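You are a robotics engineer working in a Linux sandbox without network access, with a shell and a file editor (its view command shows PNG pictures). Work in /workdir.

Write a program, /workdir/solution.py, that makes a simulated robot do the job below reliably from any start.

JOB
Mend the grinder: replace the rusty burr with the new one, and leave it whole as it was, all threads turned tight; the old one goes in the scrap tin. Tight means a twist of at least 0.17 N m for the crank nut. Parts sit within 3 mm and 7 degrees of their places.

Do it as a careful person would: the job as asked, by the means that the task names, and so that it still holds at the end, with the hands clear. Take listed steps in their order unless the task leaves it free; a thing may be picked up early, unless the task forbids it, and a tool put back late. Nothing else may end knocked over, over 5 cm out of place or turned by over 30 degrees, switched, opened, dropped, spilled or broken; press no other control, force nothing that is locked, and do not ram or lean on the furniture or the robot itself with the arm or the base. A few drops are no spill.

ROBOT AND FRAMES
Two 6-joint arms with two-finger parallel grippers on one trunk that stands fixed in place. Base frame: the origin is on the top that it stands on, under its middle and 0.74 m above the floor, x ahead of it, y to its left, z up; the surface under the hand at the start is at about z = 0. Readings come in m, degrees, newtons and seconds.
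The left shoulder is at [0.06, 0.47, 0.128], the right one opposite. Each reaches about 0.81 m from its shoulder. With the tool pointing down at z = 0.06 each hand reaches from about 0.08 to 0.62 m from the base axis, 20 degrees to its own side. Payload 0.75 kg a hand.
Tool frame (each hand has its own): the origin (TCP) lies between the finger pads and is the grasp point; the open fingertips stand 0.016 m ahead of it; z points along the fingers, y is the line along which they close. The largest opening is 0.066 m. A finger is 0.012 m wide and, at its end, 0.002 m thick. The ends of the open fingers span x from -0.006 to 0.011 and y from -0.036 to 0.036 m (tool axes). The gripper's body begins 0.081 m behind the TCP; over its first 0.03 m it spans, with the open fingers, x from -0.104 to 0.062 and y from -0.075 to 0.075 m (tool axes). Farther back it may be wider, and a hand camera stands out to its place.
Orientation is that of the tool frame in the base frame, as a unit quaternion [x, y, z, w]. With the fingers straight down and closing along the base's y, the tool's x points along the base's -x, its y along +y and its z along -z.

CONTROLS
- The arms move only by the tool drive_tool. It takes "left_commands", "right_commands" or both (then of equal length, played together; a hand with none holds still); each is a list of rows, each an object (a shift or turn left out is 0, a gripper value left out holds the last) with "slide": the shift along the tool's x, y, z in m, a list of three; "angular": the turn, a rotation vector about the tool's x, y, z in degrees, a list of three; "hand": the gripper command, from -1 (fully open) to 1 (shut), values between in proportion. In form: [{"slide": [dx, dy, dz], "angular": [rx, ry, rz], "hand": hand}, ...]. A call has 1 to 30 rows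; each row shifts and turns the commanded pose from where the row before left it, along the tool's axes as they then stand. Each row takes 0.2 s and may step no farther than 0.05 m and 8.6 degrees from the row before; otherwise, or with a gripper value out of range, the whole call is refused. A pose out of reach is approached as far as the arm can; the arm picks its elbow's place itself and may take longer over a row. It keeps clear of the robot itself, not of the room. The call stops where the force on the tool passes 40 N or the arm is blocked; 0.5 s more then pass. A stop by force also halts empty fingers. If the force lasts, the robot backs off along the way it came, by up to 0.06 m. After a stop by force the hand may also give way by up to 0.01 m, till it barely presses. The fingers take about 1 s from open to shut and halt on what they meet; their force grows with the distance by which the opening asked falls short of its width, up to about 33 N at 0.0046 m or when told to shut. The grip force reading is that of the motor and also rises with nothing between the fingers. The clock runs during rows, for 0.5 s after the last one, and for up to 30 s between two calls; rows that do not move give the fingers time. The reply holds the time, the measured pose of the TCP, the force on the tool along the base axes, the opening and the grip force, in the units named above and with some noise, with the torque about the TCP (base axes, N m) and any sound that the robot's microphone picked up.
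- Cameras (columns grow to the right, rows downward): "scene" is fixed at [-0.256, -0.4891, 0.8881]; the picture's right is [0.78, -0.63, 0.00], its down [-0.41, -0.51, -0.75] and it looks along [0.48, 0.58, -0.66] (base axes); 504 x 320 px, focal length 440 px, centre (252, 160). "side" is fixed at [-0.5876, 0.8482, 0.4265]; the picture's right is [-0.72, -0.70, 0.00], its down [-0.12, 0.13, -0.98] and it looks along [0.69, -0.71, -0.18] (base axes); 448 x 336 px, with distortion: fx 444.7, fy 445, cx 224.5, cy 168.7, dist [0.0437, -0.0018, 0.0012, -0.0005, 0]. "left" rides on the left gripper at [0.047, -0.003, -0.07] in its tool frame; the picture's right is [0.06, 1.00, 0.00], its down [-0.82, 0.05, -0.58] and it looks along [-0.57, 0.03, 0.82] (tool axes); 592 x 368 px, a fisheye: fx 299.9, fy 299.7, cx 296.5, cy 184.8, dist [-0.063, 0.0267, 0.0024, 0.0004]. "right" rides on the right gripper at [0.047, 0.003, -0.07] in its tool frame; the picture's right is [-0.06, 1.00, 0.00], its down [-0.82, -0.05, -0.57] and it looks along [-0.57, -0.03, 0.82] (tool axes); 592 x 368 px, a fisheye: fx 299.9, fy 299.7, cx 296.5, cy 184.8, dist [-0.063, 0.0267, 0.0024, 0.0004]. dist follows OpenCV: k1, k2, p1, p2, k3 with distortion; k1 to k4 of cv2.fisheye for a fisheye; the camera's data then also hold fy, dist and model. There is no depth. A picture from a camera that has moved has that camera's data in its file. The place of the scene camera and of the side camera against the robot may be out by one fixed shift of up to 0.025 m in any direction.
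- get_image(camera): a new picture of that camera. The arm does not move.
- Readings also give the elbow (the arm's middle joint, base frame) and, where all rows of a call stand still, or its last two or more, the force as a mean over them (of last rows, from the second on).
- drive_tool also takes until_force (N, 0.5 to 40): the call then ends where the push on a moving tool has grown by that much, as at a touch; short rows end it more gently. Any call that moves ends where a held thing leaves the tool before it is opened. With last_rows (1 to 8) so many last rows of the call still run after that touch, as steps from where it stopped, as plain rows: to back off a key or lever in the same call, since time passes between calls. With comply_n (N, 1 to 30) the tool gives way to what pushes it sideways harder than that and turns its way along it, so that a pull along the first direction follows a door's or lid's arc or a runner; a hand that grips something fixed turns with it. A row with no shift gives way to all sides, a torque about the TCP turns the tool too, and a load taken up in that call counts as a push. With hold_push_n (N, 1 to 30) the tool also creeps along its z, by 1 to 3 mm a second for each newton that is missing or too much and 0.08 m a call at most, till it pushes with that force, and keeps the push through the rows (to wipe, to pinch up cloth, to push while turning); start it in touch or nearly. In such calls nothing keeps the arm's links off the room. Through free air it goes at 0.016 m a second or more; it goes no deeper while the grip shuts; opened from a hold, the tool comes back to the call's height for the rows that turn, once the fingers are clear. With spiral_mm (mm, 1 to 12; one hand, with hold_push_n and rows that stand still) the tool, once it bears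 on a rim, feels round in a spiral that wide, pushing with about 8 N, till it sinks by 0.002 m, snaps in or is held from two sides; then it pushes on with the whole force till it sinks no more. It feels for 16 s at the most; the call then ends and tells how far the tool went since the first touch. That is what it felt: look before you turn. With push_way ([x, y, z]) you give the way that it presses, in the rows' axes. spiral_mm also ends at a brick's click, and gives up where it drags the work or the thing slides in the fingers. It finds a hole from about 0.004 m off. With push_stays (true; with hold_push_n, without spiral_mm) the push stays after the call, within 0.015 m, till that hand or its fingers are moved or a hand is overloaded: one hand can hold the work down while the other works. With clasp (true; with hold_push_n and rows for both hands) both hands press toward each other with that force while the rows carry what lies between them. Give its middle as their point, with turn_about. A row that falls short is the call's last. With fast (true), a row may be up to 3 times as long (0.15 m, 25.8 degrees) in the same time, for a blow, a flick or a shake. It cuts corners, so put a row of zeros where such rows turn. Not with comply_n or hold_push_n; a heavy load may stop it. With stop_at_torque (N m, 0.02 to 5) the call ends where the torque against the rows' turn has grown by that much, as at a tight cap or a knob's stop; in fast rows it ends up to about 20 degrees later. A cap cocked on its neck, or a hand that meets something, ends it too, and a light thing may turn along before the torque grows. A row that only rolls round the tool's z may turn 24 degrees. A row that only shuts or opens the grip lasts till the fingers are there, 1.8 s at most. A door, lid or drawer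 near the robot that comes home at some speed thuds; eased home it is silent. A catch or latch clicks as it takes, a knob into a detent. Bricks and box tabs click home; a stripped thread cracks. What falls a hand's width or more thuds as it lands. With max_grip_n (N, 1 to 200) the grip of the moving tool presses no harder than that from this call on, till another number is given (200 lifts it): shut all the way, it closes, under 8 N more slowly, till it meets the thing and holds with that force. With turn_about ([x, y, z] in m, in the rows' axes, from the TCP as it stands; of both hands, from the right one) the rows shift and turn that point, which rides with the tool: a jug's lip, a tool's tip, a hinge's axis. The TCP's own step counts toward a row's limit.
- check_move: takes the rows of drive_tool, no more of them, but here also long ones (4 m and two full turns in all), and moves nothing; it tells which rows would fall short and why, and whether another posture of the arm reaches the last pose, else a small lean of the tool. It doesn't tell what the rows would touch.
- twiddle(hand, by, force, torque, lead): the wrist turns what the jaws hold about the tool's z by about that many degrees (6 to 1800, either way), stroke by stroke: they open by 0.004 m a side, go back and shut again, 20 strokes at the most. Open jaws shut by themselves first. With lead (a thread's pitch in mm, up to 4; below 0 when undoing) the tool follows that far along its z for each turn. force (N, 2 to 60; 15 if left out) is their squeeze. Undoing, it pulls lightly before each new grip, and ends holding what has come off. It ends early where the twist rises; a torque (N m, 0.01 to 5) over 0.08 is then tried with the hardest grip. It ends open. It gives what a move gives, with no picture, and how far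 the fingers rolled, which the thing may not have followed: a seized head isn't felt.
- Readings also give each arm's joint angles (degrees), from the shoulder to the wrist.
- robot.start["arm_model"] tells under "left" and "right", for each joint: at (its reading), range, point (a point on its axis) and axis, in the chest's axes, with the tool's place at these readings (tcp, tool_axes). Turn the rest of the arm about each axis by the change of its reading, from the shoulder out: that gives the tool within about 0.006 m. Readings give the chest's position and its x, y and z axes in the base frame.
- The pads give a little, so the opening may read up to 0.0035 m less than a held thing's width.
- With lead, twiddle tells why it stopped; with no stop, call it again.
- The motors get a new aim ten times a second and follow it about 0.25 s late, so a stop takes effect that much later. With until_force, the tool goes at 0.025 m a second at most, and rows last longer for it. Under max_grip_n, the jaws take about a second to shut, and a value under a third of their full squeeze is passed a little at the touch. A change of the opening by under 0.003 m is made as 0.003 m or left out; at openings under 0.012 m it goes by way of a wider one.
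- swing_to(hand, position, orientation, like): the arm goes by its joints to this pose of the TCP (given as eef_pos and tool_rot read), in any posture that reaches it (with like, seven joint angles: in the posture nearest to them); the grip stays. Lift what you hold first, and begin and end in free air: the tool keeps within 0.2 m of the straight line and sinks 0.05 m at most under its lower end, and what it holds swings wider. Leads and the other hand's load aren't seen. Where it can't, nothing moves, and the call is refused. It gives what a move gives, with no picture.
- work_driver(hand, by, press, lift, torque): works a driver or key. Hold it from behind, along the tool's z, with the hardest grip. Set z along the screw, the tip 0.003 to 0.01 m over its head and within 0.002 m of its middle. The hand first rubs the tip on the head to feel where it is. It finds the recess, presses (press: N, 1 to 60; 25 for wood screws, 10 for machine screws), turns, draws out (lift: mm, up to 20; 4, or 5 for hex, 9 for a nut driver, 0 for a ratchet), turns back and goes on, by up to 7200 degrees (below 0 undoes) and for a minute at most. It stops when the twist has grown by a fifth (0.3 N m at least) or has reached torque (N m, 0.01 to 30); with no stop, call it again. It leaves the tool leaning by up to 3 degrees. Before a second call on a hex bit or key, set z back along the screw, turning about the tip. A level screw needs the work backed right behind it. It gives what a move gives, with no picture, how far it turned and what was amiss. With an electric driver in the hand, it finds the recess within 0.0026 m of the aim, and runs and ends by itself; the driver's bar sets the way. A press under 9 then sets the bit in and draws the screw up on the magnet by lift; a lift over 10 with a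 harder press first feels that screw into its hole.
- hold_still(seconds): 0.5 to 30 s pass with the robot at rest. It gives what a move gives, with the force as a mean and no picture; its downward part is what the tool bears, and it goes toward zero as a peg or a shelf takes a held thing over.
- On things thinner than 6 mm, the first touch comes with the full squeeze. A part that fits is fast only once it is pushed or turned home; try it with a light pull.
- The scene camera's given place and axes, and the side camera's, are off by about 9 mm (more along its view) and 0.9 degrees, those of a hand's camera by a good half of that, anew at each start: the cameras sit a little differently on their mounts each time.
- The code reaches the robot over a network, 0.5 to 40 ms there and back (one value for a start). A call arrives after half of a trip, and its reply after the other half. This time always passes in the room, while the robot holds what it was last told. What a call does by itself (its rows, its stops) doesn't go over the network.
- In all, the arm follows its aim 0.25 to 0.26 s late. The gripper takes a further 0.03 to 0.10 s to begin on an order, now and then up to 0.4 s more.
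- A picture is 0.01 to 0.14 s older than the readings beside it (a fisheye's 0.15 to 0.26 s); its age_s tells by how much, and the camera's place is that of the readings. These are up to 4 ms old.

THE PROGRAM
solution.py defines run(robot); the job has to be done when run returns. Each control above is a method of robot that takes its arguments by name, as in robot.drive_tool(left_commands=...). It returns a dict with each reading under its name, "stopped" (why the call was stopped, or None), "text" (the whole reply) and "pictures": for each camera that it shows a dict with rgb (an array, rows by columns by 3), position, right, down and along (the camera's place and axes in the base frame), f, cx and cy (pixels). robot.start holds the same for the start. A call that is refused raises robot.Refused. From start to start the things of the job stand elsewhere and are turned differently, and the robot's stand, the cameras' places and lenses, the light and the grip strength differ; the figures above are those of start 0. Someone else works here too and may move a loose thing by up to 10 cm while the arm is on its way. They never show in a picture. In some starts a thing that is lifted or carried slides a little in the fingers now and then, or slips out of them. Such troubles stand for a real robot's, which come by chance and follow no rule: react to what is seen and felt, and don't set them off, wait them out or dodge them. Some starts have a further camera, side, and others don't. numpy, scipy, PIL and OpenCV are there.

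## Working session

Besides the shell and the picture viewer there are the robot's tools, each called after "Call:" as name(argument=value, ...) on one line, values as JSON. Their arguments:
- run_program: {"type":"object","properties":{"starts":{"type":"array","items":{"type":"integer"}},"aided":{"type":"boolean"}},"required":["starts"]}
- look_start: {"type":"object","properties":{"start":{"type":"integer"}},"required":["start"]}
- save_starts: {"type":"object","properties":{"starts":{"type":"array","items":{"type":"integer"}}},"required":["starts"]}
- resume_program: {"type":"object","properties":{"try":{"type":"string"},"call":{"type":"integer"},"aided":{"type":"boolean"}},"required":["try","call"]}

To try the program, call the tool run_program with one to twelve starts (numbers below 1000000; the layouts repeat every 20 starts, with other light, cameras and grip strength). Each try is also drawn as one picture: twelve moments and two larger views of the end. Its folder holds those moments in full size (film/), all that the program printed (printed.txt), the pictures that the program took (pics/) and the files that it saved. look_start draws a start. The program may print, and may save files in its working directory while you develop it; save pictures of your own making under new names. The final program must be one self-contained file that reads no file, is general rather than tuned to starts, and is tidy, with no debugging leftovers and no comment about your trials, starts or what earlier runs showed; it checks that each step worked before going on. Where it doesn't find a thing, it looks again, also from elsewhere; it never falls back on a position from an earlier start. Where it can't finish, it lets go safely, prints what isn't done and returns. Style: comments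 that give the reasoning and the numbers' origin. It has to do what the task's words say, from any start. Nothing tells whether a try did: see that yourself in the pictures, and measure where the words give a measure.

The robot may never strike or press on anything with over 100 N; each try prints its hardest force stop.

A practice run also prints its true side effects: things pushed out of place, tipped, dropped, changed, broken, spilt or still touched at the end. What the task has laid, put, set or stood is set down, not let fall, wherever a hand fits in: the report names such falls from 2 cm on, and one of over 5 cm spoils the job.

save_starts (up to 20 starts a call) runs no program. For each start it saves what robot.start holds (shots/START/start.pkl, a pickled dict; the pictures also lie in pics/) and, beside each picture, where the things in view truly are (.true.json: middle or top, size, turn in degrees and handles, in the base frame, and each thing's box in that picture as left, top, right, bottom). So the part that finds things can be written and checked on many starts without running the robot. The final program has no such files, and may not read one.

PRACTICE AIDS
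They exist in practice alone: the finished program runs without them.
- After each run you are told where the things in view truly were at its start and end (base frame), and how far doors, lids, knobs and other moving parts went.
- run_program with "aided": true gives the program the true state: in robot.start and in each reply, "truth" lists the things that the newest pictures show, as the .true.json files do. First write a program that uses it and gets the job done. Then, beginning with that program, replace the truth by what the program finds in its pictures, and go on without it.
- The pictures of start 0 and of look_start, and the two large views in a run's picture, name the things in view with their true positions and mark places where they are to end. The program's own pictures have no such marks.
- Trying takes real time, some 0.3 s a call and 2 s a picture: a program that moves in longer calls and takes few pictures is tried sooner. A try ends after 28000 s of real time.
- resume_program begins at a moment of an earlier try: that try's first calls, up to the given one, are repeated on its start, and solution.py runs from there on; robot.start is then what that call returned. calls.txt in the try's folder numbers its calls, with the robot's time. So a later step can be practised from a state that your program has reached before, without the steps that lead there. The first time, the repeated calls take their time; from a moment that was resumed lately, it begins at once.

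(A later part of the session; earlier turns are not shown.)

```bash
cd /workdir && cat src/d_hand.py
```

```text
# ---------------------------------------------------------------- one arm and its camera

JOINTS = [0, 1, 3, 4, 5, 6]
# Friction lets each joint stand anywhere within this band round its command (measured by
# running the joints slowly to and fro).
PLAY = np.array([0.72, 1.45, 1.2, 0.35, 0.5, 0.65]) * DEG
# From arm_model: the wrist lies this far behind the TCP, and two links of about equal length
# join it to the shoulder. At REACH the elbow is still bent by 15 degrees.
WRIST, LINK, REACH = 0.2, 0.303, 0.601


class Hand:
    """An arm. Its poses are true ones: the readings plus joint offsets found by its camera."""

    def __init__(self, robot, side):
        self.robot, self.side = robot, side
        model, chest = robot.start["arm_model"][side], np.array(robot.start["chest position"])
        self.tool = pose(np.array(model["tcp"]) + chest, square_up(model["tool_axes"]))
        self.points, axes = np.array(model["point"])[JOINTS] + chest, np.array(model["axis"])[JOINTS]
        # The arms mirror each other. Here the last joint of both counts the way a nut is undone.
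        self.signs = np.r_[np.ones(5), -np.sign(axes[5] @ self.tool[:3, 2])]
        self.axes = axes * (self.signs / np.linalg.norm(axes, axis=1))[:, None]
        self.at = np.radians(model["at"])[JOINTS] * self.signs
        self.range = np.radians(model["range"])[JOINTS].T + [[DEG], [-DEG]]
        self.shoulder = self.points[1]
        self.offset, self.sag = np.zeros(6), np.zeros(6)
        self.load, self.held, self.squeezed, self.clearest = None, None, 0.0, 0.0
        self.read(robot.start)
        view = View(robot.start["pictures"][side])
        self.eye = inv(self.T) @ view.T
        self.eye_known = self.find_fingers(view)
        self.reset_command()

    def fk(self, q):
        """Tool pose and Jacobian at joint angles q."""
        T, axes, points = np.eye(4), [], []
        for axis, point, angle in zip(self.axes, self.points, q - self.at):
            axes.append(T[:3, :3] @ axis)
            points.append(apply(T, point))
            R = rot(axis * angle)
            T = T @ pose(point - R @ point, R)
        T, axes = T @ self.tool, np.array(axes)
        return T, np.vstack([np.cross(axes, T[:3, 3] - np.array(points)).T, axes.T])

    def ik(self, T, q):
        """Joint readings near q that bring the tool truly to T, or None."""
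        q = q + self.offset
        for _ in range(40):
            now, J = self.fk(q)
            error = gap(now, T)
            if np.abs(error).max() < 5e-6:
                return q - self.offset
            step = np.linalg.solve(J.T @ J + 1e-6 * np.eye(6), J.T @ error)
            q = q + step * min(1, 0.4 / np.abs(step).max())
            q[2] = max(q[2], 3 * DEG)
        return None

    @property
    def T(self):
        return self.fk(self.q + self.offset)[0]

    def bearing(self, place):
        return math.atan2(place[1] - self.shoulder[1], place[0] - self.shoulder[0])

    def roll_at(self, T):
        """The last joint's angle with the tool at T."""
        return wrap(heading_of(T) - self.bearing(T[:3, 3]))

    def links(self, T):
        """Wrist and elbow with the tool at T."""
        wrist = T[:3, 3] - WRIST * T[:3, 2]
        out = wrist - self.shoulder
        over = UP - out * out[2] / (out @ out)
        rise = math.sqrt(max(0.0, LINK ** 2 - out @ out / 4))
        return wrist, self.shoulder + out / 2 + rise * over / np.linalg.norm(over)

    def strain(self, T):
        """0 for an easy posture, rising to about 1 at a joint's limit, and infinite beyond.
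        A wrist that is nearly straight spins wildly for small moves, so that is a limit too.
        An arm that is folded up would bring a camera that looks back against its own base."""
        wrist, elbow = self.links(T)
        span, forearm = np.linalg.norm(wrist - self.shoulder), (wrist - elbow) / LINK
        bend = math.acos(np.clip(forearm @ T[:3, 2], -1, 1))
        hinge, lateral = np.cross(forearm, T[:3, 2]), toward(self.bearing(wrist) + math.pi / 2)
        roll = abs(math.atan2(hinge @ T[:3, 0], hinge @ T[:3, 1]))
        if (span > REACH or math.hypot(*(wrist - self.shoulder)[:2]) < 0.16 or roll > 160 * DEG
                or abs(self.roll_at(T)) > 160 * DEG or not 20 * DEG < bend < 123 * DEG
                or hinge @ lateral < 0 or span < 0.26 and roll > 85 * DEG):
            return math.inf
        return (max(0.0, span - 0.54) / (REACH - 0.54)) ** 2 + 0.5 * (roll / math.pi) ** 2

    def headroom(self, T):
        """How far the tool can rise from T."""
        out = self.links(T)[0] - self.shoulder
        return min(math.sqrt(max(0.0, REACH ** 2 - out[:2] @ out[:2])) - out[2], 0.38 - T[2, 3])

    def between(self, A, B, share):
        """A pose on the way from A to B that turns the way the last joint's range allows."""
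        turn = (self.bearing(B[:3, 3]) + self.roll_at(B)) - (self.bearing(A[:3, 3]) + self.roll_at(A))
        tilt = rotvec(rot(-turn * UP) @ B[:3, :3] @ A[:3, :3].T)
        return pose(A[:3, 3] + share * (B[:3, 3] - A[:3, 3]),
                    rot(share * turn * UP) @ rot(share * tilt) @ A[:3, :3])

    def read(self, reply):
        side = self.side
        told = pose(reply[side + "_eef_pos"],
                    Rotation.from_quat(reply[side + "_tool_rot"]).as_matrix())
        q = np.radians(reply[side + "_joint angles"])[JOINTS] * self.signs
        # Angles come in steps of 0.1 degree, the place in steps of 0.1 mm: blend the two.
        T, J = self.fk(q)
        weight = np.repeat([1 / 1e-4, 1 / 1.2e-3], 3)
        A = J * weight[:, None]
        self.q = q + np.linalg.solve(A.T @ A + np.eye(6) / 8e-4 ** 2, A.T @ (gap(T, told) * weight))
        self.width = reply[side + "_gripper_width"]
        self.force = np.array(reply[side + "_wrist_force"])
        self.twist = reply[side + "_ft_torque"][2]
        return reply

    def reset_command(self):
        """Rows count from the commanded pose, which no reading tells. A swing of no length sets
        it to where the arm stands; where that is refused, it is near there anyway."""
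        self.command, T = self.q.copy(), self.fk(self.q)[0]
        with contextlib.suppress(self.robot.Refused):
            self.read(self.robot.swing_to(
                hand=self.side, position=T[:3, 3].tolist(),
                orientation=Rotation.from_matrix(T[:3, :3]).as_quat().tolist(),
                like=np.insert(self.q * self.signs / DEG, 2, 0).tolist()))

    def rows(self, start, end):
        """The rows from one joint command to the next, halved till they are short enough."""
        step = gap(np.eye(4), inv(self.fk(start)[0]) @ self.fk(end)[0])
        most = 22 if np.array_equal(start[:5], end[:5]) else 8.4
        if np.linalg.norm(step[:3]) > 0.048 or np.linalg.norm(step[3:]) > most * DEG:
            return self.rows(start, (start + end) / 2) + self.rows((start + end) / 2, end)
        return [{"slide": step[:3].tolist(), "angular": (step[3:] / DEG).tolist()}]

    def send(self, commands, rest=0, **options):
        """Drives through joint commands and stands still for rest rows. Tells if it was stopped."""
        commands, stopped = np.clip(commands, *self.range), None
        rows = sum(map(self.rows, [self.command, *commands], commands), []) + [{}] * rest
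        while rows and not stopped:
            call, rows = {self.side + "_commands": rows[:30]}, rows[30:]
            reply = self.read(self.robot.drive_tool(**call, **options))
            stopped = reply["stopped"] or "out of reach" in reply["text"] and "fell short"
        self.command = commands[-1]
        if stopped:
            self.reset_command()
        if self.load and (abs(self.width - self.squeezed) > 5 * MM
                          or "left the tool" in (stopped or "")):
            part = self.load
            self.let_go()
            raise Setback(f"the {part.name} slipped out of the fingers")
        if stopped and not (options and "torque" in stopped):
            raise Setback(f"the {self.side} arm {stopped}")
        return bool(stopped)

    def follow(self, path, touching=False):
        """Runs through joint readings, leading each joint by half its play the way it turns.
        What a joint still trails by in free air is its sag under the load."""
        for piece in np.array_split(np.array(path), math.ceil(len(path) / 27)):
            start, last, command = self.q, self.q, self.command
            sense, commands = np.zeros(6), []
            for q in piece:
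                turns = np.abs(q - last) > 0.1 * DEG
                sense = np.where(turns, np.sign(q - last), sense)
                command = np.where(turns, q + self.sag + 0.85 * sense * PLAY / 2, command)
                last = np.where(turns, q, last)
                commands.append(command)
            self.send(commands, rest=1)
            slid = (sense != 0) & (np.abs(self.q - start) > 0.3 * DEG) & (not touching)
            lag = self.command - self.q - 0.85 * sense * PLAY / 2
            self.sag += slid * 0.5 * (lag - self.sag)

    def line(self, *poses, step=0.015, touching=False):
        """Moves the tool in straight lines through poses, by step or 6 degrees a row at most."""
        start, q, path = self.T, self.q, []
        for T in poses:
            turn = np.linalg.norm(gap(start, self.between(start, T, 0.25))[3:]) * 4
            count = max(1, math.ceil(np.linalg.norm(T[:3, 3] - start[:3, 3]) / step),
                        math.ceil(turn / (6 * DEG)))
            for i in range(1, count + 1):
                q = self.ik(self.between(start, T, i / count), q)
                if q is None:
                    raise Setback(f"the {self.side} arm cannot reach {np.round(T[:3, 3], 3)}")
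                path.append(q)
            start = T
        self.follow(path, touching)

    def settle(self, T, within=0.5 * MM, tries=8, height=3.0):
        """Creeps onto T, by choice with the joints that friction already lets slide that way.
        The height may be off by so many times more. Joints that stick and slip cannot make the
        smallest steps, so each try asks for less."""
        weight = np.array([1, 1, 0.5, 0.08, 0.08, 0.08])
        for _ in range(tries):
            # In free air a joint stands within its play, so the sag cannot be far from its lag.
            lag = self.command - self.q
            self.sag = np.clip(self.sag, lag - 0.6 * PLAY, lag + 0.6 * PLAY)
            now, J = self.fk(self.q + self.offset)
            error = gap(now, T)
            if (math.hypot(*error[:2]) < within and abs(error[2]) < height * within
                    and np.linalg.norm(error[3:]) < max(0.8 * DEG, within / 0.06)):
                return True
            within *= 1.2
            A, lag = J * weight[:, None], lag - self.sag
            lever = np.linalg.norm(A, axis=0)
            slack = np.maximum(0, 0.4 - np.r_[lag / PLAY, -lag / PLAY])
            cost = np.diag(np.tile(lever, 2) * (0.12 + 0.7 * slack))
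            both = nnls(np.vstack([np.c_[A, -A], cost]), np.r_[error * weight, np.zeros(12)])[0]
            step = both[:6] - both[6:]
            jump = np.sign(step) * np.maximum(0, 0.275 * PLAY - np.sign(step) * lag)
            step = np.clip((np.abs(step) * lever > 0.2 * MM) * (step + jump), -2 * DEG, 2 * DEG)
            self.send([self.command + step])
        return False

    def sink(self, drop, over=None):
        """A small step down. The heavy joints slide on evenly, as they need not turn back, while
        the light wrist steers toward the pose over. Tells how far the tool really sank."""
        now, J = self.fk(self.q + self.offset)
        step = np.linalg.solve(J, [0, 0, -drop, 0, 0, 0])
        if over is not None:
            step[3:] += 0.8 * np.linalg.solve(J[[0, 1, 5], 3:], gap(now, over)[[0, 1, 5]])
            sense = np.sign(step) * (np.abs(step) > 0.06 * DEG)
            lag = sense * (self.command - self.q - self.sag)
            step[3:] += (sense * np.clip(0.35 * PLAY - lag, 0, 0.8 * PLAY))[3:]
        self.send([self.command + step])
        return now[2, 3] - self.T[2, 3]

    def roll(self, to, step=20 * DEG, **options):
        """Turns the last joint alone; tells whether a stop ended that early."""
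        angles = np.linspace(self.command[5], to, 2 + int(abs(to - self.command[5]) / step))
        return self.send([np.r_[self.command[:5], angle] for angle in angles[1:]], 2, **options)

    def relax(self):
        """Takes the push off, so that nothing springs when the fingers open."""
        self.send([self.q + self.sag])

    def jaws(self, width):
        rows = [{"hand": float(np.clip(1 - 2 * width / OPEN, -1, 1))}]
        self.read(self.robot.drive_tool(**{self.side + "_commands": rows}))

    def take(self, part, grip):
        self.jaws(0)
        if abs(self.width - grip.width) > 3 * MM:
            raise Setback(f"the fingers did not close on the {part.name}")
        # The fingers have pushed it to the middle between them.
        held = inv(self.T) @ part.T
        self.load, self.squeezed, self.clearest = part, self.width, 0.0
        self.held = pose((0, -(held @ grip.T)[1, 3], 0)) @ held

    @property
    def grip(self):
        return Grip(inv(self.held), self.squeezed, 0)

    def let_go(self, width=None):
        if self.load:
            self.load.T, self.load.seen, self.load = self.T @ self.held, False, None
        self.jaws(width or opening(max(self.width, self.squeezed)))

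    def look(self):
        """A picture taken at rest, with the camera's true place and the fingers masked out."""
        self.read(self.robot.hold_still(seconds=0.5))
        view = View(self.robot.get_image(camera=self.side)["pictures"][self.side])
        view.T = self.T @ self.eye
        if not self.eye_known and self.width > OPEN - MM:
            self.eye_known = self.find_fingers(view)
            view.T = self.T @ self.eye
        hide_fingers(view, self.width, inv(self.eye))
        return view

    def find_fingers(self, view):
        """Finds how the camera sits on the hand, from the open fingers' outline."""
        guess = inv(self.eye)
        edge = finger_outline(view, self.width, guess)
        steps = np.arange(-22, 23, 2.0) * MM
        shifts = np.stack(np.meshgrid(steps, steps, steps), -1).reshape(-1, 3)
        black = cv2.GaussianBlur(view.like["black"], (0, 0), 3)
        at, out = view.project(edge.points[::3, None] + shifts), 5 * edge.normals[::3, None]
        best = shifts[(sample(black, at - out) - sample(black, at + out)).mean(0).argmax()]
        found = fit(view, lambda T: finger_outline(view, self.width, T), pose(best) @ guess,
                    [5 * MM] * 3 + [0.35 * DEG, 0.15 * DEG, 0.35 * DEG], pose(PAD))
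        say("fingers", self.side, found.share, mmdeg(gap(self.eye, inv(found.T))))  #D
        if found.share > 0.8:
            self.eye = inv(found.T)
        return found.share > 0.8
```

```bash
cd /workdir && cat src/f_scene.py
```

```text
# ---------------------------------------------------------------- what is where

# The slides (mm) and swings (degrees) in the fingers from which a held part's fit is started.
# A wide search can take one of two close edges for the other; so a narrow one is tried too.
NARROW = (3, 3, 2, 2)
SLIPS = [(0, 0), (4, 0), (0, 8), (0, -8), (8, 0), (0, 18), (0, -18), (12, 0), (16, 0)]


class Scene:
    """Knows where the things are, moves the hands among them and looks at them."""

    def __init__(self, robot):
        self.hands = [Hand(robot, "left"), Hand(robot, "right")]
        self.room = Room([hand.shoulder for hand in self.hands])
        self.body, self.tin = body(), tin()
        self.nut, self.crank, self.hopper = nut(), crank(), hopper()
        self.old, self.new = burr("rusty burr", "rust", "rust"), burr("new burr", "steel", "mirror")
        self.everything = [self.body, self.tin, self.nut, self.crank, self.hopper, self.old, self.new]
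        # How unsure the joint offsets of both arms are, and the grinder's x, y and turn.
        self.doubt = np.diag(np.r_[np.tile([0.6, 0.7, 0.9, 2.5, 2.5, 2.5], 2) * DEG,
                                   0.05, 0.05, 10 * DEG] ** 2)

    def things(self, *but):
        held = [hand.load for hand in self.hands]
        return [thing for thing in self.everything
                if thing.T is not None and thing not in held and thing not in but]

    def over(self, below, place, reach):
        return below.T is not None and (np.abs(apply(inv(below.T), place)[:2]) < reach).all()

    def mounted(self, thing):
        return thing is self.body or (thing.T is not None and tilt_of(thing.T) < 30 * DEG and
                                      self.over(self.body, apply(thing.T, thing.foot * UP), 0.03))

    def in_tin(self, place):
        return self.over(self.tin, place, (0.062, 0.052))

    def grinder(self):
        return [thing for thing in self.things() if self.mounted(thing)]

    def misfit(self, part):
        """Shift and turn of a part against its place in the grinder."""
        about = pose(part.foot * UP)
        error = gap(about, inv(self.body.T) @ part.T @ about)
        error[5] = wrap(error[5], part.period) if part.period else 0
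        return error

    def lies(self, part):
        """Seated means within the task's 3 mm and 7 degrees. A part that is right down has
        been centred by its seat, so its height is what counts."""
        if self.mounted(part):
            error = np.abs(self.misfit(part))
            near = (error[:3] < (4 * MM, 4 * MM, 2.5 * MM)).all() and np.linalg.norm(error[3:]) < 6.2 * DEG
            return "seat" if near else "grinder"
        if not self.in_tin(part.centre()):
            return "table"
        inside = np.abs(apply(inv(self.tin.T), part.points())[:, :2]) < (0.066, 0.056)
        return "tin" if inside.all() and part.centre()[2] < TIN_FLOOR + 0.03 else "brim"

    # ------------------------------------------------------------ moving about

    def shape(self, hand):
        points = hand_points(hand.width)
        return np.vstack([points, hand.load.points(hand.held)]) if hand.load else points

    def travel(self, hand, goal):
        """One arm moves at a time, while the other waits over its own side of the table."""
        for other in self.hands:
            if other is not hand:
                self.rest(other)
        self.go(hand, goal)

    def go(self, hand, goal):
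        route = self.room.route(self.room.floors(self.things()), hand, goal, self.shape(hand))
        if route is None:
            raise Setback(f"the {hand.side} hand has no clear way to {np.round(goal[:3, 3], 2)}")
        if not hand.load:
            route = route[:-2:2] + route[-2:]
        hand.line(*route, step=0.015 if hand.load else 0.027)

    def rest(self, hand):
        place = (0.28, hand.shoulder[1], 0.32)
        if np.linalg.norm(hand.T[:3, 3] - place) > 0.05:
            self.go(hand, pose(place, downward(0)))

    def viewpoint(self, hand, target, distance, heading=None):
        """A pose that shows target just under the fingertips, 22 degrees from the tool's z."""
        heading = hand.bearing(target) if heading is None else heading
        floors, shape = self.room.floors(self.things()), self.shape(hand)
        heights = self.room.heights([thing for thing in self.things()
                                     if np.linalg.norm((thing.centre() - target)[:2]) > 0.03])
        options = []
        for turn, lean, further in itertools.product((0, 25, -25, 50, -50, 90, -90),
                                                     (0, 10, 20, 30), (1, 1.25, 1.6)):
            R = downward(heading + turn * DEG, lean * DEG)
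            eye = target - distance * further * R @ (-math.sin(22 * DEG), 0, math.cos(22 * DEG))
            T, sight = pose(eye - R @ hand.eye[:3, 3], R), np.linspace(eye, target, 30)[:-3]
            cost = abs(turn) / 60 + lean / 30 + 2 * (further - 1) + hand.strain(T)
            if (cost < math.inf and hand.headroom(T) > 0
                    and self.room.depths(floors, hand, T, shape)[1] < 0):
                hidden = self.leaflet_found and (self.room.at(heights, sight) > sight[:, 2]).any()
                options.append((cost + 3 * hidden, T))
        return min(options, key=lambda option: option[0])[1] if options else None

    def look_at(self, hand, target, distance, heading=None):
        T = self.viewpoint(hand, target, distance, heading)
        if T is None:
            return None
        if np.linalg.norm(gap(hand.T, T) * (1, 1, 1, 0.1, 0.1, 0.1)) > 0.015:
            self.travel(hand, T)
        return hand.look()

    def nearest(self, place):
        busy = [hand for hand in self.hands if hand.load]
        return busy[0] if busy else min(
            self.hands, key=lambda hand: np.linalg.norm(hand.shoulder[:2] - place[:2]))

    # ------------------------------------------------------------ measuring

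    def around(self, place, *but):
        """What may hide a thing at place."""
        return ([(thing, thing.T) for thing in self.things(*but) if thing.seen
                 and np.linalg.norm((thing.centre() - place)[:2]) < 0.2]
                + [(hand.load, hand.T @ hand.held) for hand in self.hands
                   if hand.load and hand.load not in but])

    def calibrate(self, hand, view, found):
        """The grinder stands upright and fast, so its picture tells how far the joints' readings
        are off. A Kalman step; the offsets drift a little with posture and load."""
        mine = slice(0, 6) if hand is self.hands[0] else slice(6, 12)
        in_camera, about = inv(view.T) @ found.T @ self.body.middle, self.body.middle

        def error(x):
            camera = hand.fk(hand.q + x[mine])[0] @ hand.eye
            return gap(about, inv(upright(x[12], x[13], 0, x[14])) @ camera @ in_camera)

        P = self.doubt
        P[mine, mine] += np.eye(6) * (0.1 * DEG) ** 2
        noise = (inv(found.info + np.eye(6))
                 + np.diag(np.repeat([0.1 * MM, 0.1 * DEG], 3) ** 2))
        x = before = np.r_[self.hands[0].offset, self.hands[1].offset, self.body.T[:2, 3],
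                           yaw_of(self.body.T)]
        say("  calibrate", hand.side, mmdeg(error(x)), round(found.share, 2), found.count)  #D
        for _ in range(3):
            J = np.array([error(x + 1e-6 * unit) - error(x) for unit in np.eye(15)]).T / 1e-6
            gain = P @ J.T @ inv(J @ P @ J.T + noise)
            x = before - gain @ (error(x) + J @ (before - x))
        self.doubt = P - gain @ J @ P
        hand.offset = x[mine]
        self.hands[0].offset, self.hands[1].offset = x[:6], x[6:12]
        shift = upright(x[12], x[13], 0, x[14]) @ inv(self.body.T)
        for thing in self.grinder():
            thing.T = shift @ thing.T
        view.T = hand.T @ hand.eye

    def sight(self, hand, view):
        """Corrects a hand by the grinder, if the picture shows enough of it."""
        whole = [self.body] + [self.hopper] * (self.hopper in self.things() and self.hopper.seen
                                               and self.lies(self.hopper) == "seat")
        solids = [solid for thing in whole for solid in thing.solids]
        others = self.around(self.body.T[:3, 3], *whole)
        if not self.hopper.seen:
            others.append((self.hopper, self.body.T))
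        for options in ({"reaches": (6, 4, 3, 2, 2)}, {"shift": 24}):
            found = measure(view, self.body, self.body.T, (4, 4, 4, 1.5, 1.5, 1.5), others, solids,
                            **options)
            if found.sure and found.count > 60:
                self.calibrate(hand, view, found)
                return True
        return False

    def face_grinder(self, hand, heading=None):
        """A close picture of the grinder, by which the hand has been corrected."""
        heading = hand.bearing(self.body.T[:3, 3]) if heading is None else heading
        for turn, distance in ((0, 0.22), (0, 0.28), (30, 0.25), (-30, 0.25)):
            view = self.look_at(hand, self.body.T[:3, 3] + 0.11 * UP, distance, heading + turn * DEG)
            if view and self.sight(hand, view):
                return view
        raise Setback("the grinder is not to be seen where it stood")

    def sighting(self, view, thing):
        """The best fit of a thing on the table or in the tin: as it was, else anyhow."""
        heights, eye = self.room.heights([self.body]), view.T[:3, 3]

        def in_sight(place):
            sight = np.linspace(place, eye, 60)
            return (np.linalg.norm(place - eye) < 0.6
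                    and (self.room.at(heights, sight) < sight[:, 2] + 0.03).all())

        def level(place):
            return TIN_FLOOR * (thing is not self.tin and self.in_tin(place))

        best = NO_FIT
        if thing.T is not None and not self.mounted(thing):
            place = thing.centre()
            guess = thing.lying(place * (1, 1, 0) + level(place) * UP, thing.T[:3, :3])
            best = identify(view, thing, [guess], self.around(place, thing))
        say("    known", thing.name, round(best.share, 2), best.count)  #D
        for blob in thing.blobs:
            if best.sure and best.share > 0.8:
                break
            for place in filter(in_sight, places_of(view, blob, blob.centre[2] - thing.foot)):
                found = identify(view, thing, guesses(view, thing, blob, place, level(place)),
                                 self.around(place, thing))
                say("    blob", place, round(found.share, 2), found.count, round(tilt_of(found.T) / DEG))  #D
                if found.sure and evidence(found) > 1.15 * evidence(best) * best.sure:
                    best = found
        return best if best.sure else NO_FIT

    def spot(self, view, thing):
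        found = self.sighting(view, thing)
        if found.count:
            self.note(thing, found.T)
        return found.count > 0

    def note(self, thing, T):
        """A thing that seems to lie nearly flat does lie flat."""
        T = thing.alike(T)
        lean = np.cross(T[:3, 2], UP) * np.sign(T[2, 2])
        if np.linalg.norm(lean) < 5 * DEG:
            T = pose(thing.centre(T), rot(lean) @ T[:3, :3]) @ inv(thing.middle)
        thing.T, thing.seen = T, True
        say("  note", thing.name, versus(thing))  #D

    def spot_mounted(self, view, part):
        """Finds a part on the grinder: in its seat, or stuck on the way there."""
        others, best = self.around(self.body.T[:3, 3], part), NO_FIT
        about = pose(part.pad * UP)

        def refit(T, **options):
            return measure(view, part, T, (0.6, 0.6, 3, 2, 2, 8), others, about=about, **options)

        for height in [0] + part.gates + [THREAD] * (part is self.nut):
            turns = range(0, 360, 20) if height and part is self.crank else [0]
            # Till the nut clamps it, the crank hangs to its knob's side by 4 degrees.
            for turn, droop in itertools.product(turns, [0, 4][:1 + (part is self.crank)]):
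                guess = (self.body.T @ upright(0, 0, height, turn * DEG) @ about
                         @ pose(R=rot([droop * DEG, 0, 0])) @ inv(about))
                found = refit(guess)
                # A burr that is right down has its ears in their slots.
                if found.count and part.marks and (height or part is self.hopper):
                    found = refit(turned(view, part, found.T, others))
                best = max(best, found, refit(guess, reaches=NARROW), key=lambda f: f.share * f.sure)
            if best.share > 0.7:
                break
        if best.sure:
            part.T, part.seen = part.alike(best.T), True
            say("  mounted", part.name, mmdeg(self.misfit(part)), round(best.share, 2), versus(part))  #D
        return best.sure

    def weigh(self, hand, view):
        """Measures how the part sits in the fingers. They centre it between them and keep it
        parallel to them, but it may slide or swing along the pads, or have rolled as they shut."""
        part, was, pad = hand.load, hand.T @ hand.held, hand.T @ pose(PAD)
        others = self.around(hand.T[:3, 3], part)

        def refit(T, spread=(3, 1, 3, 1, 4, 3), **options):
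            return measure(view, part, T, spread, others, about=inv(T) @ pad, **options)

        best = refit(was, reaches=NARROW) if hand.clearest else NO_FIT
        for slide, swing in SLIPS:
            found = refit(raised(pad @ pose(R=rot([0, swing * DEG, 0])) @ inv(pad) @ was, -slide * MM))
            if found.count and part.marks:
                found = refit(turned(view, part, found.T, others))
            best = max(found, best, key=lambda f: f.share * f.sure)
            if best.share > max(0.75, hand.clearest - 0.08):
                break
        # A dark part shows poorly before the dark hopper. A clearer measure holds good then,
        # unless this picture speaks against it: a slip by 1.5 mm costs a share of 0.2 or more.
        if (best.share < hand.clearest - 0.15
                and refit(was, [0.02] * 6).share > max(0.5, best.share - 0.14)):
            say("  weigh", part.name, "[] as before", round(best.share, 2))  #D
            return True
        if best.sure:
            held = inv(hand.T) @ best.T
            say("  weigh", part.name, mmdeg(gap(hand.held @ pose(part.pad * UP), held @ pose(part.pad * UP))), round(best.share, 2), best.count)  #D
            hand.held, hand.clearest = held, best.share
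        return best.sure

    # ------------------------------------------------------------ searching

    def lookouts(self, near):
        """Pictures of the table, beginning at the place near and going farther and farther."""
        places = [np.array([x, y, 0.0]) for x in (0.12, 0.27, 0.42) for y in np.linspace(-0.4, 0.4, 6)]
        places.sort(key=lambda place: np.linalg.norm(place[:2] - near[:2]))
        first = near * (1, 1, 0)
        for place, turn, distance in ([(first, 0, 0.25), (first, 50, 0.33)]
                                      + [(place, 0, 0.38) for place in places]):
            hand = self.nearest(place)
            if self.room.at(self.room.leaflet * self.leaflet_found, place) < 0.1:
                view = self.look_at(hand, place, distance, hand.bearing(place) + turn * DEG)
                if view:
                    yield view

    def confirm(self, hand, thing):
        """A close look, which tells a thing from a chance likeness to it."""
        place = thing.centre()
        heading = heading_of(hand.T) if abs(hand.roll_at(hand.T)) < 1 else None
        view = self.look_at(hand, place, 0.115 + 0.7 * thing.size, heading)
        found = self.sighting(view, thing) if view else NO_FIT
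        if evidence(found) > 30:
            self.note(thing, found.T)
        return evidence(found) > 30

    def locate(self, thing, hand=None):
        """Looks for a thing where it was last, then round about."""
        near = self.body.T[:3, 3] if thing.T is None else thing.centre()
        hand, thing.seen = hand or self.nearest(near), False
        if self.over(self.body, near, 0.11) and near[2] > 0.09:
            heading = heading_of(hand.T) if abs(hand.roll_at(hand.T)) < 1 else hand.bearing(near)
            # That it is not right in its seat is believed only after looks from three sides.
            for turn in (0, 40, -40):
                view = self.face_grinder(hand, heading + turn * DEG)
                if self.spot_mounted(view, thing) and self.lies(thing) == "seat":
                    break
            if thing.seen:
                return
        elif thing.T is not None and self.confirm(hand, thing):
            return
        for view in self.lookouts(near):
            if self.spot(view, thing) and self.confirm(self.nearest(thing.centre()), thing):
                return
        raise Trouble(f"the {thing.name} is not to be found")

    def find_grinder(self, hand):
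        """Finds the whole grinder with a hand whose readings may still be off by degrees."""
        solids = self.body.solids + self.hopper.solids + self.crank.solids
        side, blob = np.sign(hand.shoulder[1]), self.body.blobs[0]
        places = [(x, side * y, 0.1) for y in (0.05, 0.2, -0.1, 0.35) for x in (0.25, 0.15, 0.38)]
        if self.body.T is not None:
            places = [self.body.T[:3, 3] + 0.1 * UP] + places
        for place in places:
            view = self.look_at(hand, np.array(place), 0.32)
            for x, y, _ in places_of(view, blob, blob.centre[2]) if view else ():
                found = max((measure(view, self.body, upright(x, y, 0, yaw * DEG),
                                     (15, 15, 15, 4, 4, 10), (), solids,
                                     reaches=(16, 12, 9, 6, 4, 3, 2, 2))
                             for yaw in range(0, 360, 30)), key=lambda f: f.share * f.count)
                if found.sure and found.count > 100:
                    if self.body.T is None:
                        for thing in (self.body, self.nut, self.crank, self.hopper, self.old):
                            thing.T, thing.seen = upright(*found.T[:2, 3], 0, yaw_of(found.T)), True
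                    self.calibrate(hand, view, found)
                    return True
        return False

    def survey(self):
        """Each hand is corrected by the grinder from three sides and then maps its half."""
        self.leaflet_found, views = False, []
        hands = sorted(self.hands, key=lambda hand: abs(hand.T[1, 3]))
        for hand in hands:
            if not self.find_grinder(hand):
                raise Trouble(f"the {hand.side} hand does not find the grinder")
            place = self.body.T[:3, 3]
            for turn in (-40, 40):
                view = self.look_at(hand, place + 0.1 * UP, 0.28, hand.bearing(place) + turn * DEG)
                if view and self.sight(hand, view):
                    views.append(view)
            for out, heading in ((0.05, 0), (0.2, 0)):
                view = self.look_at(hand, place + (0.05, out * np.sign(hand.shoulder[1]), 0), 0.38, heading)
                if view:
                    views.append(view)
        self.leaflet_found = self.room.find_leaflet(views, self.body.T[:3, 3])
        if not self.leaflet_found:
            raise Trouble("the leaflet is not to be found, so it cannot be kept clear of")
        # From here on the grinder is the fixed point that the hands are corrected by.
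        self.doubt[12:], self.doubt[:, 12:] = 0, 0
        say("survey", versus(self.body), [hand.offset / DEG for hand in self.hands])  #D
        for thing in (self.tin, self.new):
            found = max((self.sighting(view, thing) for view in views), key=evidence)
            if evidence(found) > 40:
                self.note(thing, found.T)
            else:
                self.locate(thing)
```

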